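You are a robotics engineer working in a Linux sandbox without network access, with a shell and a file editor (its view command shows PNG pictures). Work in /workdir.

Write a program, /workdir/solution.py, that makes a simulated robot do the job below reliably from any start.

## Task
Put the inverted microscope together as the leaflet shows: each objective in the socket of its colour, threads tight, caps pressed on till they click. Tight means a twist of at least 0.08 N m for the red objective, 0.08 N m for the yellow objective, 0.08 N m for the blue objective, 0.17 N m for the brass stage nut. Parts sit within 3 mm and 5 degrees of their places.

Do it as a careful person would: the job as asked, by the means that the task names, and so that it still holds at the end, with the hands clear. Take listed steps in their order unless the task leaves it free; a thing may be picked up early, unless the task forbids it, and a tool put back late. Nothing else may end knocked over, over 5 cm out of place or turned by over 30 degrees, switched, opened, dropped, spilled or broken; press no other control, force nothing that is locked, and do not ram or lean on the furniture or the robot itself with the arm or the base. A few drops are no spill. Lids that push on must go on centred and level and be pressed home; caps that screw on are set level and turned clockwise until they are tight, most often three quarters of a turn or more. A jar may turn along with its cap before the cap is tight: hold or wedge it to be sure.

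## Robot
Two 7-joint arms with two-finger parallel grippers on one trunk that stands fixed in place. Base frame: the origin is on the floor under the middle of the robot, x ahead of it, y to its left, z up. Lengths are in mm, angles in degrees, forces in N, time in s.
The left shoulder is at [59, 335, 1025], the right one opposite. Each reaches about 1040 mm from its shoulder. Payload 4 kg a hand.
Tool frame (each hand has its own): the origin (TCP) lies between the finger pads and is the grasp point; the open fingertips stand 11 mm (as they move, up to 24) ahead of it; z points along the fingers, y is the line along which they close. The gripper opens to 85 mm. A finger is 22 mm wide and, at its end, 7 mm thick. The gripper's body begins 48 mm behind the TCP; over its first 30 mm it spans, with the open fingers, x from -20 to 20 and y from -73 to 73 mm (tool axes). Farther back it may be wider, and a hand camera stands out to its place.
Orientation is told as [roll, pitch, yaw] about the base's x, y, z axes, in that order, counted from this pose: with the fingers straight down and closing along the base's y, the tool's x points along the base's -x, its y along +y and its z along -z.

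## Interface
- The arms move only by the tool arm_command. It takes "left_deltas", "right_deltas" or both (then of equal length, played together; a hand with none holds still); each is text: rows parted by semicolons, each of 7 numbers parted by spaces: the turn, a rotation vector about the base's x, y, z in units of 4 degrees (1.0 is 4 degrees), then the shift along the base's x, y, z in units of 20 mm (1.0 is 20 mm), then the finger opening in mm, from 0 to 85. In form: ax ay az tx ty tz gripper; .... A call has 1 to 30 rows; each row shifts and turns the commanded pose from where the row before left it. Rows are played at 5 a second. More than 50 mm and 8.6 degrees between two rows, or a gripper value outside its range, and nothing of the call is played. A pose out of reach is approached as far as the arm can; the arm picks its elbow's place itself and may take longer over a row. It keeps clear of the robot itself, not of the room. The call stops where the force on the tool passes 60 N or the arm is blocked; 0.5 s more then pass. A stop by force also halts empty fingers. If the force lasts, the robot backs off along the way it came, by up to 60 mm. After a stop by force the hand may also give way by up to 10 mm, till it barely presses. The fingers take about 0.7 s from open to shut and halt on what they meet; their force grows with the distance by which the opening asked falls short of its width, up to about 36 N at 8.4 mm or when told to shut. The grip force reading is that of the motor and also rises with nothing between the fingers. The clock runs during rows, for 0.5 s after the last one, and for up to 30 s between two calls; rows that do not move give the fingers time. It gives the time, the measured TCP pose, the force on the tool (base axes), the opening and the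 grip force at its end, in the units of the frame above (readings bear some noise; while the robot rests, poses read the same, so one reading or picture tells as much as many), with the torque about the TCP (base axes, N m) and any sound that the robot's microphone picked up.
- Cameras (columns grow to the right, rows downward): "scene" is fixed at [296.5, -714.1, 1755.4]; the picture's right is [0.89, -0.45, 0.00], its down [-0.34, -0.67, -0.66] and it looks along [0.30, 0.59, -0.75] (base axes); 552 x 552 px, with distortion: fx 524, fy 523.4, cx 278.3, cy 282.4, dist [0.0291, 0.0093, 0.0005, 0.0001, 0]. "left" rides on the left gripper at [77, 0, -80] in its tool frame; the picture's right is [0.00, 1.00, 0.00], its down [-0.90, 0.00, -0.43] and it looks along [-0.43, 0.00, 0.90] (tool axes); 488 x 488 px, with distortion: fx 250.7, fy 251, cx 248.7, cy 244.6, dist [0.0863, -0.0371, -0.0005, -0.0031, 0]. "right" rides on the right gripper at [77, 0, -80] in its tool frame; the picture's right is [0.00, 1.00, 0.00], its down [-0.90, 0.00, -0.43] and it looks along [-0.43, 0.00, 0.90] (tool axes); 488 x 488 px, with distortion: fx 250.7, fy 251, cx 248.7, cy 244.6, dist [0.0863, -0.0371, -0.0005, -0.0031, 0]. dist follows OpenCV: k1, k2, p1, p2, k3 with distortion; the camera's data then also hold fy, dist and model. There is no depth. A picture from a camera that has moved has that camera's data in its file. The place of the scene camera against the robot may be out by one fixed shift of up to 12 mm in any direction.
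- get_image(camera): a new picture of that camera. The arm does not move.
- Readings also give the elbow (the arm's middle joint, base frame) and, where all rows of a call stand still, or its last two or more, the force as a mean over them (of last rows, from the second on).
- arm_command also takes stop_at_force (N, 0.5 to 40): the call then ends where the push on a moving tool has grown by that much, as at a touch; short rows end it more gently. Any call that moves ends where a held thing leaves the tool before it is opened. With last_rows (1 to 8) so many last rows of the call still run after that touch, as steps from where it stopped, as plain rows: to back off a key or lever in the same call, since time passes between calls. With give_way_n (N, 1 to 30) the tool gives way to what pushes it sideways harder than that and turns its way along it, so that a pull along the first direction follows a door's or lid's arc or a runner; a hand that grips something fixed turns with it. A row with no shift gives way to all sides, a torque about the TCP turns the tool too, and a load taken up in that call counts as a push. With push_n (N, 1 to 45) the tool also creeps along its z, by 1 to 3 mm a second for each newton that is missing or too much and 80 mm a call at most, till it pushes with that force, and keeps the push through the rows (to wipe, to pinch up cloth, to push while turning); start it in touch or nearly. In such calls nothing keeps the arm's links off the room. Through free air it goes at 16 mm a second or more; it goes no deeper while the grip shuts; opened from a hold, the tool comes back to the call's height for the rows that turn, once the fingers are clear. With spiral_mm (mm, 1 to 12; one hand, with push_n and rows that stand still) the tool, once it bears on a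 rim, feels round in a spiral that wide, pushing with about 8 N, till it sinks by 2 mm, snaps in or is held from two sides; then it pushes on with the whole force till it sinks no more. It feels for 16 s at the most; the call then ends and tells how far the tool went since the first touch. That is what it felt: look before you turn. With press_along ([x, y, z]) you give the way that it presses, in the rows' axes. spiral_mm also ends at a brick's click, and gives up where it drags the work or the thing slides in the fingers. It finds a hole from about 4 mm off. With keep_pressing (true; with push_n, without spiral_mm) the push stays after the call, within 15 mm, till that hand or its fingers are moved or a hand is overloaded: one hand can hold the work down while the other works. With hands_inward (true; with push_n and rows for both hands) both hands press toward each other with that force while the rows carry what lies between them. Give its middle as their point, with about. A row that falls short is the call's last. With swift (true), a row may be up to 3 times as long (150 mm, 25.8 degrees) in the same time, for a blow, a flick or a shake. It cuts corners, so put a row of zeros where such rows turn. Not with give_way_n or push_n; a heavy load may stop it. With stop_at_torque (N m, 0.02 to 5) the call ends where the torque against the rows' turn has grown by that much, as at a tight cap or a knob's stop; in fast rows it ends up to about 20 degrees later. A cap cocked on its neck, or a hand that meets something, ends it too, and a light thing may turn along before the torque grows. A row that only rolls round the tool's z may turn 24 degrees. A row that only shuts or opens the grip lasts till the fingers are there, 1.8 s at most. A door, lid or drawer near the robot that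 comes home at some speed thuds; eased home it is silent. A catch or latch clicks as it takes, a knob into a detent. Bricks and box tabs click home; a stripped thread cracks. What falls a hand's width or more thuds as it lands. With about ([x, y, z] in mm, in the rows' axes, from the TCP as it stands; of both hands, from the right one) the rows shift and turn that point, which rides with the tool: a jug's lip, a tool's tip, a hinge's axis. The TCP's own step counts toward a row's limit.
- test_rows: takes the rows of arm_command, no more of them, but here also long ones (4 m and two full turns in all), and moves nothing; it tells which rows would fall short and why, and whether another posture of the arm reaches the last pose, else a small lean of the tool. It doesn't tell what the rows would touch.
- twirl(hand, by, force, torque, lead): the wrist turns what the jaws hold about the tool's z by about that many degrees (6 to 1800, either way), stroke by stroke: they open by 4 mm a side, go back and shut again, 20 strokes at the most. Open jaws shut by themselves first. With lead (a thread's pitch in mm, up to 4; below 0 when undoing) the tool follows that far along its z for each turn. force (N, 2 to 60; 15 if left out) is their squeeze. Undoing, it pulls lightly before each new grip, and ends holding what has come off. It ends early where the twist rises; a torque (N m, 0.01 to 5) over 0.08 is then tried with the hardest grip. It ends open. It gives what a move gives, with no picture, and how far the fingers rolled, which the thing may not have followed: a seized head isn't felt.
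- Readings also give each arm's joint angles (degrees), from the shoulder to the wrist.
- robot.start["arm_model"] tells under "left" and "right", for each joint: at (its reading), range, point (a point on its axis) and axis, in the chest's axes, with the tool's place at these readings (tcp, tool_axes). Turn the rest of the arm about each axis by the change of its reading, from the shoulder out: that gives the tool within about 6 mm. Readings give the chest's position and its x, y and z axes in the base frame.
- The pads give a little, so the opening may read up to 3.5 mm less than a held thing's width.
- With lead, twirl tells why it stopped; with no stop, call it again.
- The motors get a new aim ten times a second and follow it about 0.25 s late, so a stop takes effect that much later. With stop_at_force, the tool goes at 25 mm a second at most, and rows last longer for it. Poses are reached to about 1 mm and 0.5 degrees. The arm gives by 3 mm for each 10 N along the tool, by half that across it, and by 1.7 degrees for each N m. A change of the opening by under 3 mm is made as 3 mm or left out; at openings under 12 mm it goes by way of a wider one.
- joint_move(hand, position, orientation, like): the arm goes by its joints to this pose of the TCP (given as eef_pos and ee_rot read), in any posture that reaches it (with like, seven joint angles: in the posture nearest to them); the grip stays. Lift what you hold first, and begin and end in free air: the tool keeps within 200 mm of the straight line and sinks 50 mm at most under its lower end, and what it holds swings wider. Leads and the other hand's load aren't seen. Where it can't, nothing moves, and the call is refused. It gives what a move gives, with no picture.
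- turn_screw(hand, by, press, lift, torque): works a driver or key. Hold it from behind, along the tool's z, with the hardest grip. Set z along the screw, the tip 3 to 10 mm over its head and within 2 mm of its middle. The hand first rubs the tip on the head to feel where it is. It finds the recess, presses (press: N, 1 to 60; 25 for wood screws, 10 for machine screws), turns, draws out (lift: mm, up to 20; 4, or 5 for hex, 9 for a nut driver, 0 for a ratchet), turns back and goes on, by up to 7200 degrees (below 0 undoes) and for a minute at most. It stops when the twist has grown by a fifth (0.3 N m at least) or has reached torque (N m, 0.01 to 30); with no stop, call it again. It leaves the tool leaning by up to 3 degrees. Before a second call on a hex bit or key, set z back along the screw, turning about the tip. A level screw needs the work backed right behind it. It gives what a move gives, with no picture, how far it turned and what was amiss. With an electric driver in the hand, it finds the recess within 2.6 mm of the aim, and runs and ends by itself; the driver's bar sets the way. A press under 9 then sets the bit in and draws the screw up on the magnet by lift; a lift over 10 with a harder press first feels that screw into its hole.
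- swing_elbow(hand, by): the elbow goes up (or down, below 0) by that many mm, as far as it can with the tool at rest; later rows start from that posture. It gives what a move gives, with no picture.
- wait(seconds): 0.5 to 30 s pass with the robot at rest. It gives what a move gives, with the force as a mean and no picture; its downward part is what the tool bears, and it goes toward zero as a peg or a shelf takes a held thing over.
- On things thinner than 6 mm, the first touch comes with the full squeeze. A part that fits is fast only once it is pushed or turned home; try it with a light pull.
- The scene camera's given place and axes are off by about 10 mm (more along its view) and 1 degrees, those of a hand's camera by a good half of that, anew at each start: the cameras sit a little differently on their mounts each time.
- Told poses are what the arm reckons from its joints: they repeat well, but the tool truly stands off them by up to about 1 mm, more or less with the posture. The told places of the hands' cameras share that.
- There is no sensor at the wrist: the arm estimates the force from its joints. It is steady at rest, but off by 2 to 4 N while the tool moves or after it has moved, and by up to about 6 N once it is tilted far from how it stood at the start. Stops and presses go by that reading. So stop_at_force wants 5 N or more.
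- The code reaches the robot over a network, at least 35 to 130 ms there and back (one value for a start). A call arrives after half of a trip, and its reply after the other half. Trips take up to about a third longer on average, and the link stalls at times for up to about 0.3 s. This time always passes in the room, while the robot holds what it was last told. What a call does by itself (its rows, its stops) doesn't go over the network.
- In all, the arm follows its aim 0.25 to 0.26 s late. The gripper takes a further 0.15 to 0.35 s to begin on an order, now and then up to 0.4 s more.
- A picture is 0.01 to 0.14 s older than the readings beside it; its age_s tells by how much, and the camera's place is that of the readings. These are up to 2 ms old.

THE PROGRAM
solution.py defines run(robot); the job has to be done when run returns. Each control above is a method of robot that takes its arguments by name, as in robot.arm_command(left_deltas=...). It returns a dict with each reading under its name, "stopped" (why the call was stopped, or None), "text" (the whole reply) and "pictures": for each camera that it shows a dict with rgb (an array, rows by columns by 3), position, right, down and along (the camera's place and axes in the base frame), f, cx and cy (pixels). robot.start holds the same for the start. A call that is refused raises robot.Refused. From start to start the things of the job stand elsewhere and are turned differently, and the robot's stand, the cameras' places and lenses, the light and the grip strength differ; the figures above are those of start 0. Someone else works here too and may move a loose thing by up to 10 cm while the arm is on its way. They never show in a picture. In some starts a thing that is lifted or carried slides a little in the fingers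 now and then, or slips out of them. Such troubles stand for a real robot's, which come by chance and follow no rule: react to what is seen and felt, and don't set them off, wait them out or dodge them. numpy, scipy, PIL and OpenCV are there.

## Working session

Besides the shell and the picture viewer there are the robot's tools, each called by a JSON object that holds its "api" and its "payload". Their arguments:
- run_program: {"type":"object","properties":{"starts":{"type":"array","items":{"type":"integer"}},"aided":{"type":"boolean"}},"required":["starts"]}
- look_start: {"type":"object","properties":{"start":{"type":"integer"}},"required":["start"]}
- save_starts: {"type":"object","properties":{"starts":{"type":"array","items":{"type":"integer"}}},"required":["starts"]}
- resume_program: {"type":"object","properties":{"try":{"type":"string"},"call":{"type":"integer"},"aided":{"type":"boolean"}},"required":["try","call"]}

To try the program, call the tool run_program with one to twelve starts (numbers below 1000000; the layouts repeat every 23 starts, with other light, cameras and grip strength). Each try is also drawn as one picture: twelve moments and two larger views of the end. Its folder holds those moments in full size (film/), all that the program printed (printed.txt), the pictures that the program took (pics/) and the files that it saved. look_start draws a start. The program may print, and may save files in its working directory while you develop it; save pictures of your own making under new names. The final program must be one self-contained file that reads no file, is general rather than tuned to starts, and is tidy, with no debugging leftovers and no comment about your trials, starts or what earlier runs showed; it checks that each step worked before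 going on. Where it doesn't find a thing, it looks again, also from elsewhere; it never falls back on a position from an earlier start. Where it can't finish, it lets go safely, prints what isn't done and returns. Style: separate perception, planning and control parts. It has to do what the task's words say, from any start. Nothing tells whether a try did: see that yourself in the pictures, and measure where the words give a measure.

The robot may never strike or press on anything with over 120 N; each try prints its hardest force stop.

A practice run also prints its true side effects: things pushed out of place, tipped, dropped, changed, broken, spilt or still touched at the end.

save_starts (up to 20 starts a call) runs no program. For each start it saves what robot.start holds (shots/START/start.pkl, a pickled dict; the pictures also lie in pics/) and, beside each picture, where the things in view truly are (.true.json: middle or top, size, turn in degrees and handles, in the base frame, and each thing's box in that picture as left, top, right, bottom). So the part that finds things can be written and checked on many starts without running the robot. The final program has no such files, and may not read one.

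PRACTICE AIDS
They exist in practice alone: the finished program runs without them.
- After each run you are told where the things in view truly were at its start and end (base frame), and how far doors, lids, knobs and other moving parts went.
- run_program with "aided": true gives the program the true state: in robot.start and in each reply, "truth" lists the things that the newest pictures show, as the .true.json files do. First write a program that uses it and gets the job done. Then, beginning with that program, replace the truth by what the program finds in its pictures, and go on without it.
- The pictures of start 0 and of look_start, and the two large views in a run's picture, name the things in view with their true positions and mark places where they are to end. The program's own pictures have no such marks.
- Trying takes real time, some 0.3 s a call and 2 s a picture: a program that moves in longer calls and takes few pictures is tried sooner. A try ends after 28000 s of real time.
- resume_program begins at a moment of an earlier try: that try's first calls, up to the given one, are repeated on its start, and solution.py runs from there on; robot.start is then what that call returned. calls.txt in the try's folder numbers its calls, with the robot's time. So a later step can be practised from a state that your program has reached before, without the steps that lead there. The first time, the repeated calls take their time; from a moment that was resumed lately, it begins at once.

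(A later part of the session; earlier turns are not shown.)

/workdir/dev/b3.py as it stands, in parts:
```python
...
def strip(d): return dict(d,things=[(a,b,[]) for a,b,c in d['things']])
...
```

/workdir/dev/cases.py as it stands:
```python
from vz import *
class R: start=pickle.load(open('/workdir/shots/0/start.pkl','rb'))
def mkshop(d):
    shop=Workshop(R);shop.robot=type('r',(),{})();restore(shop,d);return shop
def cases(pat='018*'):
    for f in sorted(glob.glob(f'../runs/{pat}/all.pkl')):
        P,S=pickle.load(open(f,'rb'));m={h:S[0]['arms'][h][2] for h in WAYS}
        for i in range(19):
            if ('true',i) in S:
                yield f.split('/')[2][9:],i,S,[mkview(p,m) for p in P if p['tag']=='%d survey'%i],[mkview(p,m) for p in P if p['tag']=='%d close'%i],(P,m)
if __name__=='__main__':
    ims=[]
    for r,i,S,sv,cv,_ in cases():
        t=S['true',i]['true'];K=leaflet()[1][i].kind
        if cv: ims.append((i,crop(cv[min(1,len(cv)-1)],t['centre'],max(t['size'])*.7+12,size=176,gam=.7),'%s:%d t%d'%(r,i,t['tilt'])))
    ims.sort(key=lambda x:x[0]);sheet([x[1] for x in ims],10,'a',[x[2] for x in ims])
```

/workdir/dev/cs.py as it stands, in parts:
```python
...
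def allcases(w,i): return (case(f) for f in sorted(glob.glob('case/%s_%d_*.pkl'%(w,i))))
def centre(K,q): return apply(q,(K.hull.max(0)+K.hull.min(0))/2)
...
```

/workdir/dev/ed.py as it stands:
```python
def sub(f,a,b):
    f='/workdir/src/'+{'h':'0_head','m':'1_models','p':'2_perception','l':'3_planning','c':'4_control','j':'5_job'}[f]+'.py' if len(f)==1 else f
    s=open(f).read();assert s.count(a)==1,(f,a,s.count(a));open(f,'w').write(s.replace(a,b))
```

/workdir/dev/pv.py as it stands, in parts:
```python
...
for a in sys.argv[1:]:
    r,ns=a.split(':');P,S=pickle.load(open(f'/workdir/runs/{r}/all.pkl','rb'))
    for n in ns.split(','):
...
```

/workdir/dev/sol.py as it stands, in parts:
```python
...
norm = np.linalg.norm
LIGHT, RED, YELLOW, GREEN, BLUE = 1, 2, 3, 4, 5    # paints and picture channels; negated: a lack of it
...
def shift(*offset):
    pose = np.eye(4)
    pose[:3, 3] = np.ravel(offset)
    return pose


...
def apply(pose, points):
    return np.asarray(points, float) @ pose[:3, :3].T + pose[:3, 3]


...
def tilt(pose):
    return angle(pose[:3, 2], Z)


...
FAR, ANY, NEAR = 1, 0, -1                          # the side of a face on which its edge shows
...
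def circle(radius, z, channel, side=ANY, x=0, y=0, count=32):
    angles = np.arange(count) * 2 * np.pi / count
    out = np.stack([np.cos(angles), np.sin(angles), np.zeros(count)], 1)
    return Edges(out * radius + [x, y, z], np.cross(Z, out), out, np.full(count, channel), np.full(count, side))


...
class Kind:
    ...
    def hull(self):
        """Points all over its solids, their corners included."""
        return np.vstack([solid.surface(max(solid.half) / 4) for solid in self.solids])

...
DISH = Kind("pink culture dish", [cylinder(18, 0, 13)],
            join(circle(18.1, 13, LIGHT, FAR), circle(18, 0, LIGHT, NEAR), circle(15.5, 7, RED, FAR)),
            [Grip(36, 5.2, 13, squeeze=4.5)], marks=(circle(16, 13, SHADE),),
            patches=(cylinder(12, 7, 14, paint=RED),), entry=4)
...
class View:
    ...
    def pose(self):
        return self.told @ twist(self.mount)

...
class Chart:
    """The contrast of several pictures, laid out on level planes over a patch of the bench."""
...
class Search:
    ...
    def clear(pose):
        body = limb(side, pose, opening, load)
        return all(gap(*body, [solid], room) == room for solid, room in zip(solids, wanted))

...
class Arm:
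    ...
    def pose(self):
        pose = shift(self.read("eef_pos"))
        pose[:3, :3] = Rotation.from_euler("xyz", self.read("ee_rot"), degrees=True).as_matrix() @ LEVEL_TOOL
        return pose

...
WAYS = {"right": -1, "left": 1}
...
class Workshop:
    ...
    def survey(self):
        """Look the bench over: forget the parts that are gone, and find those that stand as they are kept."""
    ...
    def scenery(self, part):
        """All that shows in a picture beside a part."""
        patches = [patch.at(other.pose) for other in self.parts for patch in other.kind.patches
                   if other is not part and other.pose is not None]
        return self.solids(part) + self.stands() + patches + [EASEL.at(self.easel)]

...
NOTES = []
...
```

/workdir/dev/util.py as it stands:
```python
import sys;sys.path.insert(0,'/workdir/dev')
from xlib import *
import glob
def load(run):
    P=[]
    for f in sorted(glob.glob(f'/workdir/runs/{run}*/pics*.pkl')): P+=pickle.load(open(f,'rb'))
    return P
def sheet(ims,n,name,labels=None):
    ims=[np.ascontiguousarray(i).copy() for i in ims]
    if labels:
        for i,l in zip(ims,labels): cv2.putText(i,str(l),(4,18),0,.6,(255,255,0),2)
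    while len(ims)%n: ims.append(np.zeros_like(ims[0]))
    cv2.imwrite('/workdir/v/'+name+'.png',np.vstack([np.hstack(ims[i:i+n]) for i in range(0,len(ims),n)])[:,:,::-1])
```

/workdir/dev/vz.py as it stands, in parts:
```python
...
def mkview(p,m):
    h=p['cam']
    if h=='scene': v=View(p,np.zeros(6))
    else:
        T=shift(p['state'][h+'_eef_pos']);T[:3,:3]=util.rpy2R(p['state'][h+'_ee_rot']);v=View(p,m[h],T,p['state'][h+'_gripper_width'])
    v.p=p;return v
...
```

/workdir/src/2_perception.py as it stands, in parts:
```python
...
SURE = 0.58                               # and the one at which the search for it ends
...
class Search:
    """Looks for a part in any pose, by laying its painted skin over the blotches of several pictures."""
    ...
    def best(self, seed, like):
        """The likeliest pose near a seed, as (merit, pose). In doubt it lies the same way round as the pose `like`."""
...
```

```bash
cd /workdir && cat src/5_job.py
```

```text
# ======================================================================================
# The job
# ======================================================================================

REST = {"left": shift(450, 480, 1200) @ pointing(15, 15), "right": shift(450, -480, 1200) @ pointing(-15, 15)}
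WORKPLACE = shift(650, 0, BENCH)           # the middle of the stretch of bench that the arms reach
WAYS = {"right": -1, "left": 1}
ATTEMPTS = 6                               # how many setbacks a part may have
STEPS = 16                                 # and how often it is taken up in all


class Workshop:
    """What is known of the bench, and how the hands get about on it to learn more."""

    def __init__(self, robot):
        self.robot = robot
        self.arms = {side: Arm(robot, side) for side in WAYS}
        self.base, self.parts = leaflet()
        self.fixtures = [solid.at(WORKPLACE) for solid in (BENCH_TOP, UNSEEN)]
        self.easel = WORKPLACE @ EASEL_AT
        self.surveys = 0

    def solids(self, but=None):
        return [solid for thing in [self.base, *self.parts] if thing is not but for solid in thing.solids]

    def stands(self):
        """The rack, the rest and the holder, placed by the parts that were found in them."""
        kept = [part for part in self.parts if part.home is not None]
        stands = [solid.at(part.home) for part in kept for solid in part.kind.stand]
        feet = [part.home[:3, 3] for part in kept if part.kind.level == STOPPER.level]
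        if feet:
            stands.append(RACK.at(shift(np.mean(feet, 0)) @ turn(bearing(feet[-1] - feet[0]) * Z)))
        return stands

    def obstacles(self, but=None):
        return self.solids(but) + self.stands() + self.fixtures + [EASEL.at(self.easel)]

    def free_spots(self, part):
        """A few places on the bench, between those where things were kept, with room to set a part down."""
        homes = [other.home[:3, 3] for other in self.parts if other.home is not None]
        spots = [np.r_[(a + b)[:2] / 2, BENCH] for a, b in itertools.combinations_with_replacement(homes, 2)]
        solids, size = self.obstacles(part), norm(part.kind.hull - part.kind.middle, axis=1).max()
        solids, rated, chosen = [solid for solid in solids if solid.pose[2, 3] > BENCH], [], []
        for spot in spots:
            stretch = min(abs(norm(spot - shoulder) - 540) for shoulder in SHOULDERS.values())
            rated.append((stretch / 8 + norm(spot - part.pose[:3, 3]) / 15 - gap(spot[None], size, solids, 45), spot))
        for _, spot in sorted(rated, key=lambda r: r[0]):
            if all(norm(spot - other) > 60 for other in chosen):
                chosen.append(spot)
        return chosen[:5]

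    def perches(self, part):
        """A cloud of the points at which the middle of a fallen part may be: just off the bench or other things."""
        axes = np.arange(-200, 330, 6), np.arange(-620, 620, 6), np.arange(8, 190, 9)
        points = apply(self.base.pose, np.stack(np.meshgrid(*axes), -1).reshape(-1, 3))
        room = points[:, 2] - BENCH
        for solid in self.solids(part) + self.stands():
            room = np.minimum(room, solid.distance(points))
        return points[(room > 3) & (room < max(norm(part.kind.soles, axis=1)) + 5)]

    def travel(self, arm, goal, part=None, held=None):
        """Take a hand to a pose around all obstacles; gently if it carries a part, whose pose in it is `held`."""
        load = apply(held, part.kind.hull) if part else NO_LOAD
        poses = route(arm.side, arm.pose, goal, max(arm.opening, arm.width), self.obstacles(part), load)
        if poses is None:
            raise NoWay(f"there is no clear way for the {arm.side} hand")
        shares = (0.5, 1) if part else (1,)
        arm.move([pose for a, b in zip([arm.aim, *poses], poses) for pose in between(a, b, shares)])

    def use(self, side):
        """The arm of that side in a sound posture, with the other one out of its way."""
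        for arm in self.arms.values():
            if arm.twisted:
                with suppress(Setback):
                    self.travel(arm, REST[arm.side])
                arm.unwind(REST[arm.side])
            elif arm.side != side and norm((arm.pose - REST[arm.side])[:3, 3]) > 20:
                self.travel(arm, REST[arm.side])
        return self.arms.get(side)

    def look_at(self, arm, target, distance, *angles):
        """A list with a picture of a point, or an empty one if the hand cannot get a view of it."""
        tool = viewpoint(arm.side, target, distance, self.obstacles(), *angles)
        if tool is not None:
            with suppress(NoWay):
                arm.opening = OPEN
                self.travel(arm, tool)
                return [arm.look()]
        return []

    def overviews(self):
        """Pictures of the whole workplace: first the scene camera's, then the hands'."""
        yield View(self.robot.get_image(camera="scene")["pictures"]["scene"], np.zeros(6))
        for y, (side, way) in itertools.product((100, 350), WAYS.items()):
            yield from self.look_at(self.use(side), apply(WORKPLACE, (0, y * way, 0)), 420, 0, 30)

    def find_base(self):
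        sightings = (spot_base(view, WORKPLACE[:2, 3], (250, 500)) for view in self.overviews())
        self.base.pose = next((pose for pose in sightings if pose is not None), None)
        if self.base.pose is None:
            raise Setback("the microscope's base is nowhere to be seen")

    def calibrate(self, arm):
        """Learn how a hand's camera sits on its mount, and where the base is, from views of the base."""
        views, sightings = [], []
        for x, y, heading, lean in ((20, 0, 100, 25), (-10, -100, 45, 30), (-40, 0, 0, 45),
                                    (-10, 100, -45, 30), (20, 0, -100, 25), (60, 0, 0, 20)):
            for view in self.look_at(arm, apply(self.base.pose, (x, y, 90)), 260, heading, lean):
                pose = spot_base(view, self.base.pose[:2, 3], (90, 90))
                if pose is not None:
                    views.append(view)
                    sightings.append(pose)
        if len(views) < 3:
            raise Setback(f"the {arm.side} camera does not make out the microscope's base")
        self.base.pose = fit_mount(views, sightings)
        self.base.views += views

    def chart(self, side):
        """A chart of the bench on one side of the base. Each survey takes it from other places."""
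        arm, way, views = self.use(side), WAYS[side], []
        aside = apply(turn(137 * self.surveys * Z), 50 * X * (self.surveys > 0))
        for x, y, z, heading in ((70, 170, 140, 0), (50, 240, 0, 60), (-70, 310, 0, 0), (50, 380, 0, -60)):
            views += self.look_at(arm, apply(self.base.pose, aside + (x, y * way, z)), 340 - z / 2, heading * way, 20)
        return Chart(views, self.base.pose @ shift(10, 340 * way, 0), (260, 270))

    def survey(self):
        """Look the bench over: forget the parts that are gone, and find those that stand as they are kept."""
        charts, loose = [self.chart(side) for side in WAYS], [part for part in self.parts if not part.done]
        self.surveys += 1
        self.easel = spot_easel(charts[-1].views, self.base.pose)
        for part in (part for part in loose if part.pose is not None):
            views = min(charts, key=lambda chart: norm((chart.frame - part.pose)[:3, 3])).views
            part.pose = fit(part.kind, part.pose, views, FLAT, (2, 2), self.solids(part))
            if support(part.kind, part.pose, views, self.solids(part)) < SEEN:
                note("gone", part.kind.name, part.pose[:3, 3])
                part.lose()
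        for bar in (0.8, SEEN):
            kinds = dict.fromkeys(part.kind for part in loose if part.pose is None)
            matches = [(share, pose, kind) for kind in kinds for chart in charts
                       for share, pose in chart.find(kind, [*self.solids(), EASEL.at(self.easel)]) if share > bar]
            matches.sort(key=lambda match: (match[2] is STOPPER, -match[0]))    # any dark bore looks like the stopper
            for share, pose, kind in matches:
                part = next((p for p in loose if p.kind is kind and p.pose is None), None)
                if part and gap(apply(pose, [(0, 0, kind.height / 2)]), 0, self.solids()) > 6:
                    part.pose, part.home = pose, pose if part.home is None else part.home
                    note("found", kind.name, share, pose[:3, 3]) if share < .85 or self.surveys > 1 else 0
        return [view for chart in charts for view in chart.views]

    def scenery(self, part):
        """All that shows in a picture beside a part."""
        patches = [patch.at(other.pose) for other in self.parts for patch in other.kind.patches
                   if other is not part and other.pose is not None]
        return self.solids(part) + self.stands() + patches + [EASEL.at(self.easel)]

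    def examine(self, part):
        """Look at a part from close by and all round, and correct its pose. Gives the merit of that pose."""
        middle, views = apply(part.pose, part.kind.middle), []
        sides = sorted(WAYS, key=lambda side: abs(norm(middle - SHOULDERS[side]) - 580))
        for side, angles in itertools.product(sides, ((130, 20), (70, 5), (0, -5), (-70, 5), (-130, 20), (0, 35))):
            if len(views) < 5:
                views += self.look_at(self.use(side), middle, 160 + part.kind.radius, *angles)
        if len(views) < 2:
            return 0
        search = Search(part.kind, views, self.scenery(part))
        for _ in range(3):
            merit, part.pose = search.best(apply(part.pose, part.kind.middle), part.pose)
            if merit > SURE:
                break
        part.examined = True
        note("examined", part.kind.name, len(views), merit, part.pose[:3, 3], tilt(part.pose))
        if part.engaged:
            part.pose = shift((part.pose - part.place)[:3, 3]) @ part.place
        return merit

    def leads(self, part, views):
        """Poses that a lost part may have, the likeliest first, each with the merit that would settle the matter."""
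        if part.pose is not None:
            yield part.pose, LIKELY + 0.05
        if norm((part.trail - part.place)[:3, 3]) < part.kind.entry + 40:
            yield part.place, SURE
        search = Search(part.kind, views, self.scenery(part))
        rated = [search.best(seed, part.trail) for seed in search.seeds(self.perches(part), part.trail[:3, 3], 6)]
        note("leads", *[(round(float(m), 2), p[:3, 3].round().tolist()) for m, p in rated])
        yield from [(pose, SURE) for _, pose in sorted(rated, key=lambda pair: -pair[0])][:4]

    def trace(self, part, views):
        """Find a lost part in whatever pose it lies: roughly in wide views, then from close by."""
        found = []
        for pose, enough in self.leads(part, views):
            if all(norm((pose - other)[:3, 3]) > 20 for _, other in found):
                part.pose = pose
                found.append((self.examine(part), part.pose))
                if found[-1][0] > enough:
                    break
        merit, pose = max(found, key=lambda pair: pair[0])
        part.pose, part.trail = (pose, None) if merit > LIKELY else (None, part.trail)

    def look_again(self):
        """Survey the bench anew, and trace each part that has been lost."""
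        views = self.survey()
        lost = [part for part in self.parts if part.trail is not None]
        for side, x in itertools.product(reversed(WAYS), (-150, 60)):
            if any(part.pose is None for part in lost):
                views += self.look_at(self.use(side), apply(self.base.pose, (x, 0, 50)), 330, 0, 20)
        for part in sorted(lost, key=lambda part: (part.pose is None, -part.kind.radius)):
            self.trace(part, views)

    def take_stock(self):
        """Find the base and all parts."""
        for arm in self.arms.values():
            with suppress(Setback):
                arm.unwind(REST[arm.side])
        self.find_base()
        self.fixtures = [solid.at(self.base.pose) for solid in (BENCH_TOP, UNSEEN)]
        self.easel = self.base.pose @ EASEL_AT
        for side in ("left", "right"):
            self.calibrate(self.use(side))
        while self.surveys < 3 and any(part.pose is None for part in self.parts):
            self.survey()
        self.fixtures = [BENCH_TOP.at(self.base.pose)]

    def measure(self, arm, thing):
        """Refine the pose of a thing in the microscope by the camera of the hand that will work on it."""
        if sum(view.mount is arm.mount for view in thing.views) < 2:
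            top = apply(thing.pose, thing.kind.edges.point.mean(0))
            thing.views += self.look_at(arm, top, 170, 30) + self.look_at(arm, top, 170, -30)
        views = [view for view in thing.views if view.mount is arm.mount]
        if views:
            thing.pose = fit(thing.kind, thing.pose, views, FLAT, (4, 2, 2), self.solids(thing))


class Handling:
    """A hand's dealings with one part, from the grasp to the release."""

    def __init__(self, shop, part, pick):
        self.shop, self.part, self.kind = shop, part, part.kind
        self.pick, self.grip, self.arm = pick, pick.grip, shop.use(pick.side)
        self.origin = part.pose
        self.held = None                     # the part's pose in the tool's frame, while it is in the hand

    def close_on(self, tool):
        """Go gently to a pose around the part, and shut the jaws."""
        arm = self.arm
        if arm.touch(tool, 4, 8) and norm((arm.pose - tool)[:3, 3]) > 2.5:
            raise Setback("the fingers met something on their way to it")
        arm.jaws(self.grip.shut)
        note("width", arm.width, arm.read("finger_force"))
        if not arm.holds(self.grip):
            raise Setback("the fingers did not close on it")

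    def take_over(self, pose):
        self.origin = self.part.pose = pose
        self.held = along_pads(inv(self.arm.pose) @ pose @ self.pick.grasp) @ inv(self.pick.grasp)

    def lift(self):
        arm, aside = self.arm, sidestep(self.part, self.shop.solids(self.part))
        if aside.any():
            note("sidestep", aside)
            arm.move(arm.line(shift(aside) @ arm.aim, 4))
        arm.move(arm.line(lifted(arm.aim, self.part), 8))

    def carry(self, tool):
        self.shop.travel(self.arm, within_reach(self.arm.side, tool), self.part, self.held)
        if not self.arm.holds(self.grip):
            raise Setback("it slipped out of the fingers")

    def put_down(self, goal):
        """Carry the part over a pose and lower it until it rests."""
        arm, tool = self.arm, goal @ inv(self.held)
        self.carry(shift(0, 0, self.kind.lift) @ tool)
        arm.touch(shift(0, 0, -15) @ tool, 2.5, 6)
        note("put down", (arm.pose - tool)[:3, 3])
        if self.kind.level and (arm.pose - tool)[2, 3] > 3:
            arm.feel_for_hole(-Z, 8)
        self.part.pose, self.held = goal, None

    def let_go(self):
        """Open the jaws and draw the fingers back the way they point."""
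        self.arm.jaws(self.grip.wide)
        self.arm.move(self.arm.line(within_reach(self.arm.side, self.arm.pose @ shift(0, 0, -DRAW)), 8))

    def back_out(self):
        """After a setback, put a part that is still held back where it came from, and get the hand clear."""
        arm, part = self.arm, self.part
        note("back out", arm.look() and "", __import__("sys").exception())
        if self.held is not None:
            part.pose = arm.pose @ self.held
            away = within_reach(arm.side, shift((self.kind.entry + HOVER) * part.up) @ arm.pose)
            try:
                if arm.holds(self.grip) and not arm.touch(away, 4, 15):
                    self.put_down(part.home if replace(part, pose=self.origin).engaged else self.origin)
            except Setback:
                if arm.holds(self.grip):
                    arm.touch(shift(0, 0, BENCH - arm.pose[2, 3]) @ arm.pose, 4, 8)
                part.pose = arm.pose @ self.held
        self.let_go()

    def perform(self):
        try:
            self.work()
        except Setback:
            self.back_out()
            raise
        self.let_go()
        self.inspect()


class Righting(Handling):
    """Takes a part as it lies and sets it down in a better pose."""

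    def __init__(self, shop, part, pick, goal):
        super().__init__(shop, part, pick)
        self.goal = goal
        note("righting", pick.side, pick.grip.width, pick.cost, 90 - angle((part.pose @ pick.grasp)[:3, 0], Z), 90 - angle((goal @ pick.grasp)[:3, 0], Z), goal[:3, 3], tilt(goal))

    def work(self):
        tool = self.part.pose @ self.pick.grasp
        self.arm.opening = self.grip.wide
        self.shop.travel(self.arm, tool @ shift(0, 0, -DRAW))
        self.close_on(tool)
        self.take_over(self.part.pose)
        self.lift()
        self.put_down(self.goal)

    def inspect(self):
        if self.shop.examine(self.part) < LIKELY:
            raise Setback("it did not stay where it was set down")


class Fitting(Handling):
    """Takes a part to its place and fastens it there."""

    def __init__(self, shop, part, pick, place):
        super().__init__(shop, part, pick)
        shop.measure(self.arm, part.parent)
        self.place, self.goal = place, part.place @ place.grasp @ inv(pick.grasp)
        self.clicks = self.arm.clicks
        note("plan", pick.side, angle(pick.grasp[:3, 2], -Z), bearing((part.pose @ pick.grasp)[:, 0]), bearing((part.place @ place.grasp)[:, 0]), place.stroke, pick.cost, place.cost)

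    def work(self):
        arm, kind, goal = self.arm, self.kind, self.goal
        on_thread = kind.fastening == "screw" and self.part.engaged
        first_view = self.take()
        if not on_thread:
            self.lift()
            self.carry(raised(goal @ inv(self.held), goal, kind.entry + HOVER + 20))
            self.held = track_in_hand(self.in_hand, self.held, first_view, arm.look())
            arm.move(arm.line(raised(goal @ inv(self.held), goal, kind.entry + HOVER), 10))
            insert(arm, goal, self.held, kind.entry, kind.travel)
        if kind.fastening == "screw":
            screw_down(arm, shift((arm.pose @ self.held - goal)[:3, 3]) @ goal, kind.travel, self.place)
        self.part.pose, self.held = goal @ turn(-kind.sag * Y), None
        if kind.fastening == "click":
            self.click()

    def take(self):
        """Look at the part from close by and close the jaws on it. Gives a picture of it in the grip."""
        arm, part, kind, pose = self.arm, self.part, self.kind, self.part.pose
        arm.opening = self.grip.loose if part.engaged else self.grip.wide
        self.shop.travel(arm, standoff(arm.side, pose @ self.pick.grasp, part))
        if not part.engaged:
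            views, screens = [arm.look()], self.shop.solids(part)
            seen = fit(kind, pose, views, FLAT, (7, 4, 2, 2), screens)
            note("close look", support(kind, seen, views, screens), seen[:3, 3], (seen - part.pose)[:2, 3])
            if support(kind, seen, views, screens) > SEEN:
                pose = seen
            elif not part.examined:
                raise Setback("it is no longer where it was")
        arm.move(arm.line(lifted(pose @ self.pick.grasp, part), 15))
        self.close_on(pose @ self.pick.grasp)
        view, model = arm.look(), squeezed(kind, inv(self.pick.grasp), arm.width)
        self.take_over(fit(model, pose, [view], (0.3, 0.3, 0.01, 0.01, 0.01, 0.3), (5, 3, 2)))
        return view

    def click(self):
        """Press a held cap home: in the grip as far as that holds, then with the fingertips on its top."""
        arm, kind, pose = self.arm, self.kind, self.part.pose
        if arm.clicks == self.clicks:
            press(arm, pose[:3, 2], 0.9 * arm.read("finger_force"), 2.5)
        arm.jaws(self.grip.loose)
        if arm.clicks > self.clicks:
            return
        arm.move(arm.line(raised(arm.pose, pose, kind.height - self.grip.low + 8), 8))
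        arm.jaws(kind.rim)
        if not any(press_on_top(arm, pose, on_top(kind, self.place)) for _ in range(3)):
            raise Setback("it does not click")

    def let_go(self):
        """Open the jaws a little and lift them off the part."""
        arm, part = self.arm, self.part
        arm.jaws(max(self.grip.loose, arm.opening))
        arm.move([*arm.line(within_reach(arm.side, lifted(arm.pose, part)), 8), standoff(arm.side, arm.pose, part)])

    def inspect(self):
        """See that the part sits in its place, unless its click has told so; twice if the first look leaves doubt."""
        part, screens = self.part, self.shop.solids(self.part)
        if self.kind.fastening != "click":
            part.views = [self.arm.look()]
            part.pose = fit(self.kind, part.pose, part.views, FLAT, screens=screens)
            note("inspect", support(self.kind, part.pose, part.views, screens), (part.pose - part.place)[:3, 3])
            if not support(self.kind, part.pose, part.views, screens) > SEEN:
                self.shop.measure(self.arm, part)
                note("again", support(self.kind, part.pose, part.views, screens), (part.pose - part.place)[:3, 3])
            if not (support(self.kind, part.pose, part.views, screens) > GLIMPSED and part.within(2.5)):
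                part.lose()
                raise Setback("it does not sit in its place")
        part.done = True


def next_step(shop, part):
    """What to do with a part: fit it if it stands ready, else right it, else fit it as it lies."""
    if part.pose is None:
        raise Setback("it is nowhere to be seen")
    solids = shop.obstacles(part)
    transfer = plan_transfer(part, solids)
    ready = part.engaged or any(angle(sole, -part.pose[2, :3]) < 5 for sole in [-Z, *part.kind.footings])
    move = None if ready and transfer else plan_righting(part, shop.free_spots(part), solids)
    if move:
        return Righting(shop, part, *move)
    if transfer:
        return Fitting(shop, part, *transfer)
    raise Setback("no hand can take it from where it lies")


def install(shop, part):
    """Put one part in its place. After a setback it is looked for anew, unless it is known to be in its socket."""
    setbacks, unsure = 0, part.pose is None
    for _ in range(STEPS):
        try:
            if unsure:
                part.lose()
                shop.look_again()
                part.done = part.kind.fastening == "set" and part.within(2.5)
            unsure = part.engaged
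            if not part.done:
                next_step(shop, part).perform()
        except Setback as setback:
            print(f"{part.kind.name}: {setback}")
            setbacks, unsure = setbacks + 1, unsure or not part.engaged
        if part.done:
            return
        if setbacks == ATTEMPTS:
            break
    raise Setback(f"the {part.kind.name} could not be put in its place")


def run(robot):
    shop = Workshop(robot)
    try:
        shop.take_stock()
        for part in shop.parts:
            install(shop, part)
    except Setback as setback:
        print(f"Giving up: {setback}")
    with suppress(Setback):
        shop.use(None)
    left = [part.kind.name for part in shop.parts if not part.done]
    print("Not done: " + ", ".join(left) if left else "The microscope is assembled.")
```

```bash
cd /workdir && cat dev/hook.py; cat dev/mk.sh; cat dev/ed.py; cat dev/mild.py; ls dev | head -150 | tr '\n' ' '
```

```text
# ---------------------------------------------------------------- development harness
import pickle, time, traceback, os, copy
np.set_printoptions(precision=2, suppress=True, linewidth=200)
NOTES = []
def note(*a):
    NOTES.append(' '.join(['  '] + [('%.2f' % v if isinstance(v, (float, np.floating)) else str(v)) for v in a]))
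class Spy:
    def __init__(s, robot):
        s.r = robot; s.start = robot.start; s.Refused = robot.Refused; s.n = 0; s.pics = []; s.log = []; s.last = robot.start; s.tag = ''; s.truth = None
    def __getattr__(s, name):
        def call(**kw):
            s.n += 1
            o = getattr(s.r, name)(**kw)
            if name == 'get_image':
                p = o['pictures'][kw['camera']]
                s.pics.append(dict(p, cam=kw['camera'], n=s.n, tag=s.tag, truth=o.get('truth'), state={k: v for k, v in s.last.items() if k not in ('pictures', 'text')}))
                s.truth = o.get('truth'); s.log.append('%d picture %s' % (s.n, kw['camera']))
            else:
                s.last = o; h = kw.get('hand') or ('right' if 'right_deltas' in kw else 'left')
                ex = {k: v for k, v in o.items() if not k.startswith(('left', 'right', 'chest', 'stops so')) and k not in ('text', 't', 'truth', 'pictures') and v is not None}
                s.log.append(' '.join(map(str, [s.n, o['t'], h[0], kw.get(h + '_deltas', '').count(';') + 1, {k: v for k, v in kw.items() if 'deltas' not in k and k not in ('position', 'orientation', 'like', 'press_along')} or '', o[h + '_eef_pos'], o[h + '_ee_rot'], 'F', o[h + '_ft_force'], 'T', o[h + '_wrist_torque'], 'w', o[h + '_gripper_width'], o[h + '_finger_force'], 'q', [int(v) for v in o[h + '_joint angles']], ex or ''])).replace(', ', ','))
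                snd = {k: v for k, v in ex.items() if k != 'stopped' and 'as much as was asked' not in str(v) and 'torque grew' not in str(v)}
                if snd: note('   !', s.n, str(snd)[:200])
            return o
        return call
_vi = View.__init__
def _init(s, picture, mount, tool=None, opening=OPEN):
    _vi(s, picture, mount, tool, opening); s.args = (dict(picture), tool, opening)
View.__init__ = _init
def dump(job):
    side = lambda v: [a.side for a in job.arms.values() if a.mount is v.mount][0]
    return dict(n=job.robot.n, arms={k: (a.aim.copy(), a.opening, a.mount.copy(), {x: y for x, y in a.reading.items() if x != 'pictures'}) for k, a in job.arms.items()},
                things=[(copy.copy(t.pose), t.done, [(side(v), v.args) for v in t.views]) for t in [job.base, *job.parts]],
                homes=[t.home for t in job.parts], easel=job.easel, fixtures=[(s.pose, s.half, s.round, s.paint) for s in job.fixtures])
def restore(job, d):
    for k, (aim, op, m, rd) in d['arms'].items():
        a = job.arms[k]; a.aim, a.opening, a.reading = aim, op, rd; a.mount[:] = m
    for t, (pose, done, vs) in zip([job.base, *job.parts], d['things']):
        t.pose, t.done, t.views = pose, done, [View(a[0], job.arms[s].mount, *a[1:]) for s, a in vs]
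    for t, h in zip(job.parts, d.get('homes', [])): t.home = h; t.trail = h if t.pose is None else None
    job.fixtures = [BENCH_TOP.at(job.base.pose)]; job.easel = d.get('easel', job.base.pose @ shift(205, 300, 0)); job.surveys = 1
    job.robot.n = d['n']
GO_ON = False; RESUME = None; LAST = 99; SKIP = ()
_run, _install, _stock, _ai = run, install, Workshop.take_stock, next_step
STATES = {}
class Enough(BaseException): pass
def next_step(job, part):
    STATES[('call', job.robot.n)] = dump(job); note('step at call', job.robot.n); return _ai(job, part)
_ex = Workshop.examine
def true_of(job, part, pics):
    K = part.kind; c = apply(part.pose, (K.hull.max(0) + K.hull.min(0)) / 2)
    T = [t for p in pics for t in p['truth'] or [] if t['name'].replace('port ', '') == K.name]
    if T:
        t = min(T, key=lambda t: norm(c - t['centre'])); note('  TRUE tilt', t['tilt'], 'err', (c - t['centre']).round(1))
def _examine(job, part):
    k = len(job.robot.pics); d = dump(job); m = _ex(job, part); true_of(job, part, job.robot.pics[k:])
    STATES[('exam', job.robot.n)] = dict(d, part=job.parts.index(part), pose=part.pose.copy(), merit=m, pics=[p['n'] for p in job.robot.pics[k:]]); note('  exam', job.robot.n); return m
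Workshop.examine = _examine
_tr = Workshop.trace
def _trace(job, part, views):
    STATES[('trace', job.robot.n)] = dict(dump(job), part=job.parts.index(part), trail=part.trail, pics=[p['n'] for p in job.robot.pics if any(v.rgb is p['rgb'] for v in views)]); note('trace', part.kind.name, job.robot.n); _tr(job, part, views)
Workshop.trace = _trace
def install(job, part):
    i = job.parts.index(part)
    if part.done: return
    STATES.setdefault(i, dump(job))
    if i > LAST: raise Enough
    if i in SKIP: part.done = True; return
    job.robot.tag = '%d %s' % (i, part.kind.name); job.robot.log.append('== ' + job.robot.tag)
    NOTES.append('== %d %s call %d t %s' % (i, part.kind.name, job.robot.n, job.robot.last.get('t')))
    if getattr(part.parent, 'failed', 0): part.failed = part.done = True; return
    try: _install(job, part)
    except Setback:
        if not GO_ON: raise
        part.failed = part.done = True; note('FAILED'); return
    T = [t for t in job.robot.truth or [] if t['name'].replace('port ', '') == part.kind.name]
    if T and part.pose is not None:
        c = apply(part.pose, ({HEAD: -15.7, PILLAR: -57}.get(part.kind, 0), 0, part.kind.height / 2)); t = min(T, key=lambda t: norm(c - t['centre']))
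        note('TRUTH', apply(inv(job.base.pose), t['centre']).round(1), 'tilt', t['tilt'], 'yaw', t['yaw'], 'err', (c - t['centre']).round(1))
def stock(job):
    global JOB
    JOB = job
    if RESUME: restore(job, RESUME)
    else:
        _stock(job); note('mounts', *[a.mount for a in job.arms.values()], job.base.pose[:3, 3], bearing(job.base.pose[:, 0]))
Workshop.take_stock = stock
def run(robot):
    T0 = time.time(); spy = Spy(robot)
    try: _run(spy)
    except Enough: pass
    except Exception: print("\n".join(l for l in traceback.format_exc().split("\n") if "^^" not in l)[-420:])
    finally:
        note('END t', spy.last.get('t'), 'real', int(time.time() - T0), 'cpu', int(time.process_time()), 'MB', __import__('resource').getrusage(0).ru_maxrss // 1024, 'calls', spy.n, 'pics', len(spy.pics))
        open('notes.txt', 'w').write('\n'.join(NOTES) + '\n'); open('log.txt', 'w').write('\n'.join(spy.log) + '\n')
        STATES['end'] = dump(JOB); pickle.dump((spy.pics, STATES), open('all.pkl', 'wb'))
#!/bin/bash
# usage: mk.sh [final] | mk.sh [run part_index|- [python lines]]
cd /workdir; cat src/*.py dev/hook.py > dev/sol.py
if [ "$1" = final ]; then cat src/*.py | grep -v '^ *note(' > solution.py; exit; fi
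cp dev/sol.py solution.py
if [ -n "$1" ] && [ "$1" != - ]; then python - $1 $2 <<'P' >> solution.py
import sys,pickle,glob,base64,zlib
k=sys.argv[2];k=('call',int(k[1:])) if k[0]=='c' else int(k)
f=glob.glob('runs/%s*/all.pkl'%sys.argv[1])[0];d=pickle.load(open(f,'rb'))[1][k]
print('RESUME = pickle.loads(__import__("zlib").decompress(__import__("base64").b64decode(%r)))'%base64.b64encode(zlib.compress(pickle.dumps(d))))
print(f,'resume at call',d['n'],file=sys.stderr)
P
fi
echo "$3" >> solution.py; ls -la solution.py
def sub(f,a,b):
    f='/workdir/src/'+{'h':'0_head','m':'1_models','p':'2_perception','l':'3_planning','c':'4_control','j':'5_job'}[f]+'.py' if len(f)==1 else f
    s=open(f).read();assert s.count(a)==1,(f,a,s.count(a));open(f,'w').write(s.replace(a,b))
_inst2 = _install
def _install(job, part):
    """drop the part on purpose, then recover it and (if FIT) install it"""
    i = job.parts.index(part); rng = np.random.default_rng(int(job.base.pose[1, 3] * 100) % 9999 + i)
    if i not in DROP:
        if FIT: _inst2(job, part)
        return
    if not FIT: part.parent, part.seat = job.base, inv(job.base.pose) @ part.place
    try:
        a = Fitting(job, part, *plan_transfer(part, job.obstacles(part))); arm = a.arm
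        a.take(); a.lift()
        for tries in range(300):
            tl = rng.uniform(0, 22)
            d = apply(turn(rng.uniform(0, 360) * Z), X)
            t = shift(*rng.uniform(-9, 9, 2), rng.uniform(0, 15) + tries / 10) @ about(shift(arm.pose[:3, 3]), turn(tl * d)) @ arm.pose
            if reachable(arm.side, t, SPARE) and gap(*limb(arm.side, t, 70, apply(a.held, part.kind.hull)), job.obstacles(part)) > 5: break
        job.travel(arm, t, part, a.held); arm.play([min(arm.width + 25, 85)] * 12); part.pose = arm.pose @ a.held; part.lose()
    except Setback as e: note('drop failed', str(e)); part.lose()
    try: _inst2(job, part)
    except Ready: note('READY')
    except Setback: note('FAILED'); part.trail = None; part.done = True
class Ready(Exception): pass
_ns = next_step
def next_step(job, part):
    s = _ns(job, part)
    if not FIT and isinstance(s, Fitting):
        try: s.take()
        finally: s.let_go()
        raise Ready
    return s
a1.py a2.py a3.py a4.py b0.py b1.py b2.py b3.py be.pkl bt.pkl c1.py c2.py c3.py c4.py case cases.py cs.py dish.pkl e.py e1.py e2.py e3.py e4.py e5.py ed.py ex.py f1.py f2.py f3.py f4.py f5.py f6.py fit0.py g1.py g2.py g3.py h1.py h2.py h3.py h4.py h5.py h6.py hook.py layouts.pkl lg.sh m004.pkl m004b.pkl m004c.pkl mild.py mk.sh nn.sh notes.py o1.txt o2.txt o_a.pkl o_b.pkl odd.py p1.py p2.py p3.py p4.py p5.py p6.py pr.py pv.py q1.py q2.py r1.py r2.py s1.py s2.py s3.py s4.py s5.py s6.py scatter.py sol.py stock.pkl t1.py t10.py t11.py t2.py t3.py t4.py t5.py t6.py t7.py t8.py t9.py tab.py tr.py util.py vz.py xlib.py 
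```

```bash
cd /workdir/dev && cat cs.py b2.py s5.py s6.py b3.py; ls ../runs | tail -40 | tr '\n' ' '; ls case | wc -l
```

```text
from ex import *
def case(f):
    n,d,P,t=pickle.load(open(f if f.endswith('pkl') else glob.glob('case/?_*_%s.pkl'%f)[0],'rb'))
    shop=mkshop(d);m={h:a.mount for h,a in shop.arms.items()};return n[1:],shop,shop.parts[d['part']],[mkview(q,m) for q in P],t,d
def allcases(w,i): return (case(f) for f in sorted(glob.glob('case/%s_%d_*.pkl'%(w,i))))
def centre(K,q): return apply(q,(K.hull.max(0)+K.hull.min(0))/2)
if __name__=='__main__':
    ims=[];L=[];k=int(sys.argv[1]);z=float(sys.argv[2])
    for a in sys.argv[3:]:
        n,shop,p,V,t,d=case(a)
        for j,v in enumerate((V[::2]+V[1::2])[:k]): ims.append(crop(v,t['centre'] if t else apply(d['pose'],p.kind.middle),max(p.kind.radius,p.kind.height/2)*z,size=200,gam=.75));L.append(n[3:]+(' t%d'%t['tilt'] if t else '') if j==0 else '')
    sheet(ims,6,'a',L)
from cs import *
# b2.py NVIEWS name... : overlay best fit on cached exam cases
ims=[];L=[];k=int(sys.argv[1])
for a in sys.argv[2:]:
    n,shop,p,V,t,d=case(a);K=p.kind
    s=Search(K,V,shop.scenery(p));mm,q=s.best(apply(p.pose,K.middle),p.pose)
    print(n,round(mm,2),'tilt',round(tilt(q)),t['tilt'],centre(K,q)-t['centre'],'overlap',s.overlap(apply(q,[K.middle]),Rotation.from_matrix([q[:3,:3]])))
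    for j,v in enumerate((V[::2]+V[1::2])[:k]): ims.append(crop(v,t['centre'],norm(np.ptp(K.hull,axis=0))*.45,all_round(K),q,size=240,gam=.75,screens=s.known));L.append(n if j==0 else '')
sheet(ims,6,'a',L)
from vz import *
# close looks at a part in all runs
ims=[];L=[];i=int(sys.argv[1]);K=leaflet()[1][i].kind
for r in sys.argv[2:]:
    P,S,V=loadrun(r);pose=S[i]['things'][i+1][0]
    p=[p for p in P if p['tag'].split(' ')[0]==str(i) and abs(p['state'][p['cam']+'_gripper_width']-K.grips[0].wide)<2][0];v=V[p['n']]
    q=fit(K,pose,[v],FLAT,(7,4,2,2));ims.append(crop(v,apply(q,K.middle),K.radius*1.5,K,q,size=300,gam=1));L.append(r[9:]+' %.2f'%support(K,q,[v]));del P,S,V
sheet(ims,4,'a',L)
from vz import *
i=8;K=DISH;Q=[];W=[]
for r in ['024_start38']+['022_start%d'%s for s in (26,27,28,30,32,33,39)]:
    P,S,V=loadrun(r);pose=S[i]['things'][i+1][0]
    p=[p for p in P if p['tag'].split(' ')[0]==str(i) and abs(p['state'][p['cam']+'_gripper_width']-K.grips[0].wide)<2][0];v=V[p['n']]
    Q.append(fit(K,pose,[v],FLAT,(7,4,2,2)));W.append(v);del P,S,V
pickle.dump((Q,[(v.p,v.mount) for v in W]),open('dish.pkl','wb'))
rim=replace(K,edges=join(circle(18.1,13,LIGHT,FAR),circle(18,0,LIGHT,NEAR)));Q=[fit(rim,q,[v],FLAT) for q,v in zip(Q,W)]
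tune(lambda r:circle(r,13,LIGHT,FAR),[18.1],Q,W);tune(lambda r,z:circle(r,z,RED,FAR),[15.5,7],Q,W);tune(lambda r:circle(r,13,RED,NEAR),[16],Q,W);tune(lambda r:circle(r,13,DARK),[16],Q,W)
for e in (K.edges,join(rim.edges,circle(16.2,13,RED,NEAR)),join(rim.edges,circle(16.2,13,RED,NEAR),circle(16,7,RED,FAR))):
    k=replace(K,edges=e);print(np.array([support(k,fit(k,q,[v],FLAT),[v]) for q,v in zip(Q,W)]))
from tr import *
import os
# cache exam/trace cases of runs as one small file each
os.makedirs('case',exist_ok=True)
def strip(d): return dict(d,things=[(a,b,[]) for a,b,c in d['things']])
for r in sorted(glob.glob('../runs/%s*'%sys.argv[1])):
    r=r.split('/')[-1]
    for w,src in (('e',exams),('t',traces)):
        for n,shop,p,V,t,d in src(r): pickle.dump((n,strip(d),[v.p for v in V],t),open('case/%s_%d_%s.pkl'%(w,d['part'],n[1:]),'wb'))
016_start9 017_start10 017_start11 017_start12 017_start14 017_start18 017_start19 017_start3 017_start5 017_start6 017_start7 017_start8 017_start9 018_start1 018_start15 018_start16 018_start8 019_start6 019_start8 020_start6 021_start12 021_start14 021_start18 021_start19 021_start4 021_start5 021_start9 022_start26 022_start27 022_start28 022_start30 022_start32 022_start33 022_start39 023_start39 024_start23 024_start25 024_start35 024_start37 024_start38 607
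```

```bash
cd /workdir/dev && cat vz.py ex.py tr.py | head -120
```

```text
import util,pickle,time,glob,sys
from sol import *
from util import sheet
def mkview(p,m):
    h=p['cam']
    if h=='scene': v=View(p,np.zeros(6))
    else:
        T=shift(p['state'][h+'_eef_pos']);T[:3,:3]=util.rpy2R(p['state'][h+'_ee_rot']);v=View(p,m[h],T,p['state'][h+'_gripper_width'])
    v.p=p;return v
def loadrun(r):
    P,S=pickle.load(open(glob.glob(f'/workdir/runs/{r}*/all.pkl')[0],'rb'))
    m={h:(list(S.values())[-1]['arms'][h][2] if S else np.zeros(6)) for h in('left','right')}
    class L(dict):
        def __missing__(s,n): return mkview([p for p in P if p['n']==n][0],m)
    return P,S,L()
def crop(v,c,half,kind=None,pose=None,size=400,gam=.8,screens=(),solids=()):
    q=v.project(np.array([c],float))[0];h=half*v.focal[0]/apply(inv(v.pose),c)[2];k=size/(2*h)
    im=cv2.warpAffine(v.p['rgb'],np.array([[k,0,size/2-k*q[0]],[0,k,size/2-k*q[1]]]),(size,size),flags=cv2.INTER_CUBIC)
    im=(255*(im/255.)**gam).astype('uint8')
    def dots(X,col):
        for u,cl in zip((v.project(X)-q)*k+size/2,col):
            if np.abs(u).max()<5000: cv2.circle(im,(int(u[0]*16),int(u[1]*16)),20,cl,-1,cv2.LINE_AA,4)
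    if kind:
        E=visible_edges(kind,pose,v,screens)
        if len(E): dots(E.point,[(0,255,0) if g>4 else (255,0,255) for g in match_edges(E,v,1.5)[2]])
    for s in solids: X=s.surface(8);dots(X,[(255,160,0)]*len(X))
    return im
def old():
    P=util.load('004');M,B=pickle.load(open('m004c.pkl','rb'));return P,(lambda i:mkview(P[i],M))
def tune(edge_fn,x0,poses,views,span=3):
    """fit free numbers of an edge model; poses: one per view"""
    x=np.array(x0,float)
    for sp in (span,2,2,1.5):
        M=[]
        for p,v in zip(poses,views):
            E=edge_fn(*x).at(p);away=(unit(E.point-v.pose[:3,3])*E.out).sum(1)
            ok=v.shows(E.point)&np.choose(E.side+1,[away<-.2,True,away>.02]);f,a,g=match_edges(E,v,sp);M.append((p,v,f,a,ok&(g>4)))
        res=lambda x:np.concatenate([((v.project(edge_fn(*x).at(p).point)-f)*a).sum(1)[ok] for p,v,f,a,ok in M])
        x=least_squares(res,x,loss='cauchy',f_scale=.5).x
    print('tune',x,len(res(x)),np.median(np.abs(res(x))).round(2));return x
from cases import *
import os
def exams(pat):
    """cached examinations: (name, shop, part, views, true, state)"""
    for f in sorted(glob.glob(f'../runs/{pat}/all.pkl')):
        P,S=pickle.load(open(f,'rb'))
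        for k,d in S.items():
            if type(k) is tuple and k[0]=='exam' and d['pics']:
                shop=mkshop(d);m={h:a.mount for h,a in shop.arms.items()};p=shop.parts[d['part']];V=[mkview(q,m) for q in P if q['n'] in d['pics']]
                c=apply(d['pose'],p.kind.middle);T=[t for v in V for t in v.p['truth'] or [] if t['name'].replace('port ','')==p.kind.name and norm(c-t['centre'])<45]
                yield f.split('/')[2].replace('_start','.')+':%d'%k[1],shop,p,V,(min(T,key=lambda t:norm(c-t['centre'])) if T else None),d
if __name__=='__main__':
    ims=[];L=[];want=sys.argv[2:]
    for n,shop,p,V,t,d in exams(sys.argv[1]):
        if n.split('.')[1] in want:
            for v in (V*3)[:4]: ims.append(crop(v,t['centre'] if t else apply(d['pose'],p.kind.middle),max(p.kind.radius,p.kind.height/2)*1.35+5,size=190,gam=.7));L.append(n[4:]+(' t%d'%t['tilt'] if t else '') if v is V[0] else '')
    sheet(ims,8,'a',L)
from ex import *
def traces(pat):
    for f in sorted(glob.glob(f'../runs/{pat}/all.pkl')):
        P,S=pickle.load(open(f,'rb'))
        for k,d in S.items():
            if type(k) is tuple and k[0]=='trace':
                shop=mkshop(d);m={h:a.mount for h,a in shop.arms.items()};p=shop.parts[d['part']];p.trail=d['trail'];V=[mkview(q,m) for q in P if q['n'] in d['pics']]
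                T=[t for v in V for t in v.p['truth'] or [] if t['name'].replace('port ','')==p.kind.name and all(o is p or o.pose is None or o.kind is not p.kind or norm((o.pose[:3,3]-t['centre'])[:2])>8 for o in shop.parts)]
                yield f.split('/')[2].replace('_start','.')+':%d'%k[1],shop,p,V,(T[0] if T else None),d
if __name__=='__main__':
    import cProfile,pstats
    n,shop,p,V,t,d=next(traces(sys.argv[1]))
    def go():
        s=Search(p.kind,V,shop.scenery(p))
        for seed in s.seeds(shop.perches(p),p.trail,2): print(seed,s.best(seed)[0],t)
    cProfile.run('go()','/tmp/pr');pstats.Stats('/tmp/pr').sort_stats('cumtime').print_stats(22)
```

```bash
cd /workdir/dev && cat cases.py | head -30; PYTHONPATH=. python - <<'E'
from ed import *
sub('m','circle(18, 0, LIGHT, NEAR), circle(15.5, 7, RED, FAR)),','circle(18, 0, LIGHT, NEAR),\n                 circle(16, 7, RED, FAR), circle(16.2, 13, RED, NEAR)),')
E
./mk.sh
cat > sv.py <<'E'
from cases import *
# sv.py RUNDIRS : replay the first survey offline
import sol
for r in sys.argv[1:]:
    P,S=pickle.load(open(glob.glob(f'/workdir/runs/{r}/all.pkl')[0],'rb'));d=S[0];shop=mkshop(d);m={h:a.mount for h,a in shop.arms.items()}
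    P0=[p for p in P if p['tag']=='' and p['cam']!='scene']
    groups=[list(g) for _,g in itertools.groupby(P0,lambda p:p['cam'])]
    # calib left, calib right+survey right, survey left
    V={'right':[mkview(p,m) for p in groups[1][-4:]],'left':[mkview(p,m) for p in groups[2][:4]]}
    old=[p.pose for p in shop.parts]
    for p in shop.parts: p.pose=p.home=p.trail=None
    shop.chart=lambda side:Chart(V[side],shop.base.pose@shift(10,340*WAYS[side],0),(260,270));shop.surveys=1;sol.NOTES.clear();shop.survey()
    T=[t for v in V['right']+V['left'] for t in v.p['truth'] or []];out=[]
    for p in shop.parts:
        if p.pose is None: out.append(p.kind.name+' MISSING');continue
        K=p.kind;c=apply(p.pose,(K.hull.max(0)+K.hull.min(0))/2);e=min([norm((c-t['centre'])[:2]) for t in T if t['name'].replace('port ','')==K.name] or [99])
        if e>2.5: out.append('%s err %.1f'%(K.name,e))
    F=[(n.split('found ')[1].split('[')[0].strip()) for n in sol.NOTES if 'found' in n]
    print(r,[f for f in F if float(f.split()[-1])<.8 or 'dish' in f],out,flush=True);del P,S
E
ls ../runs | grep -E '^0(21|22|24)' > /tmp/rl; (head -10 /tmp/rl | xargs python sv.py > o1.txt 2>&1 &) ; tail -9 /tmp/rl | xargs python sv.py > o2.txt 2>&1; sleep 20; cat o1.txt o2.txt
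```

```text
from vz import *
class R: start=pickle.load(open('/workdir/shots/0/start.pkl','rb'))
def mkshop(d):
    shop=Workshop(R);shop.robot=type('r',(),{})();restore(shop,d);return shop
def cases(pat='018*'):
    for f in sorted(glob.glob(f'../runs/{pat}/all.pkl')):
        P,S=pickle.load(open(f,'rb'));m={h:S[0]['arms'][h][2] for h in WAYS}
        for i in range(19):
            if ('true',i) in S:
                yield f.split('/')[2][9:],i,S,[mkview(p,m) for p in P if p['tag']=='%d survey'%i],[mkview(p,m) for p in P if p['tag']=='%d close'%i],(P,m)
if __name__=='__main__':
    ims=[]
    for r,i,S,sv,cv,_ in cases():
        t=S['true',i]['true'];K=leaflet()[1][i].kind
        if cv: ims.append((i,crop(cv[min(1,len(cv)-1)],t['centre'],max(t['size'])*.7+12,size=176,gam=.7),'%s:%d t%d'%(r,i,t['tilt'])))
    ims.sort(key=lambda x:x[0]);sheet([x[1] for x in ims],10,'a',[x[2] for x in ims])
-rw-r--r-- 1 agent agent 106790 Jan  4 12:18 solution.py
021_start12 ['pink culture dish 0.98', 'blue dish ring 0.84'] ['red cap err 99.0', 'grey eyecup err 58.8', 'lamp house err 99.0']
021_start14 ['pink culture dish 1.00', 'blue dish ring 0.84'] ['red cap err 99.0', 'grey eyecup err 86.7', 'lamp house err 99.0']
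021_start18 ['pink culture dish 0.97', 'blue dish ring 0.91', 'lamp pillar 0.79'] ['lamp pillar err 2.8']
021_start19 ['pink culture dish 0.94', 'blue dish ring 0.85'] ['red cap err 99.0', 'grey eyecup err 70.0', 'lamp house err 99.0']
021_start4 ['pink culture dish 1.00', 'blue dish ring 0.87', 'binocular head 0.78'] ['binocular head err 3.6', 'eyepiece err 2.8', 'red cap err 99.0', 'grey eyecup err 3.5', 'grey eyecup err 109.8', 'lamp house err 99.0']
021_start5 ['pink culture dish 0.94', 'blue dish ring 0.87'] ['red cap err 99.0', 'grey eyecup err 96.9', 'lamp house err 99.0']
021_start9 ['pink culture dish 0.96', 'blue dish ring 0.86'] ['red cap err 99.0', 'grey eyecup err 111.4', 'lamp house err 99.0']
022_start26 ['pink culture dish 0.99', 'blue dish ring 0.86'] ['red cap err 99.0', 'lamp house err 99.0']
022_start27 ['pink culture dish 0.96', 'blue dish ring 0.80'] ['stage plate err 2.5', 'red cap err 99.0', 'lamp house err 99.0']
022_start30 ['pink culture dish 0.99', 'blue dish ring 0.85'] ['lamp house err 99.0']
022_start32 ['pink culture dish 0.98', 'blue dish ring 0.88'] ['red cap err 99.0', 'grey eyecup err 112.1', 'lamp house err 99.0']
022_start33 ['pink culture dish 0.99', 'blue dish ring 0.89'] ['binocular head err 2.8', 'eyepiece err 2.5', 'red cap err 99.0', 'grey eyecup err 130.6', 'lamp pillar err 4.0', 'condenser err 3.4', 'green filter err 3.0', 'lamp house err 99.0']
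022_start39 ['pink culture dish 0.98', 'blue dish ring 0.86'] ['red cap err 99.0', 'lamp house err 99.0']
024_start23 ['pink culture dish 0.95', 'blue dish ring 0.88'] ['red cap err 99.0', 'lamp house err 99.0']
024_start25 ['pink culture dish 0.99', 'blue dish ring 0.86'] ['red cap err 99.0', 'grey eyecup err 179.4', 'lamp house err 99.0']
024_start35 ['pink culture dish 1.00', 'blue dish ring 0.85'] ['lamp house err 99.0']
024_start37 ['pink culture dish 0.97', 'blue dish ring 0.84'] ['red cap err 99.0', 'grey eyecup err 86.8', 'lamp house err 99.0']
024_start38 ['pink culture dish 0.95', 'blue dish ring 0.88'] ['red cap err 99.0', 'grey eyecup err 127.2', 'lamp house err 99.0']
```

```bash
cd /workdir/dev && cat > b4.py <<'E'
from cs import *
# b4.py PARTS : exam benchmark on cached cases
for i in map(int,sys.argv[1:]):
    good=0;bad=[];neg=[];ms=[];t0=time.time()
    for n,shop,p,V,t,d in allcases('e',i):
        K=p.kind
        if len(V)<2: continue
        s=Search(K,V,shop.scenery(p));q=p.pose
        for _ in range(3):
            mm,q=s.best(apply(q,K.middle),q)
            if mm>SURE: break
        if t is None: neg.append(round(float(mm),2));continue
        e=norm(centre(K,q)-t['centre']);dt=abs(tilt(q)-t['tilt'])
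        if e<(3.5 if K.radius<40 else 9) and dt<12: good+=1;ms.append(mm)
        else: bad.append('%s m%.2f e%.0f t%d/%d'%(n,mm,e,tilt(q),t['tilt']))
    print(i,K.name,'good',good,'merit min %.2f med %.2f'%(min(ms),np.median(ms)),'BAD',bad,'NEG',sorted(neg)[-4:],int(time.time()-t0),flush=True)
E
(python b4.py 0 1 2 3 4 5 6 7 8 > o1.txt 2>&1 &); timeout 570 python b4.py 9 10 11 12 13 14 15 16 17 18 > o2.txt 2>&1; cat o1.txt o2.txt
```

```text
0 black socket stopper good 10 merit min 0.41 med 0.64 BAD ['24.23:82 m0.56 e5 t0/0'] NEG [0.44, 0.46, 0.48, 0.49] 233
022_start28 ['pink culture dish 0.98', 'blue dish ring 0.86'] ['red cap err 99.0', 'grey eyecup err 97.4', 'lamp house err 99.0']
9 binocular head good 10 merit min 0.48 med 0.63 BAD [] NEG [] 332
10 eyepiece good 11 merit min 0.57 med 0.76 BAD [] NEG [-0.34, 0.04] 152
```

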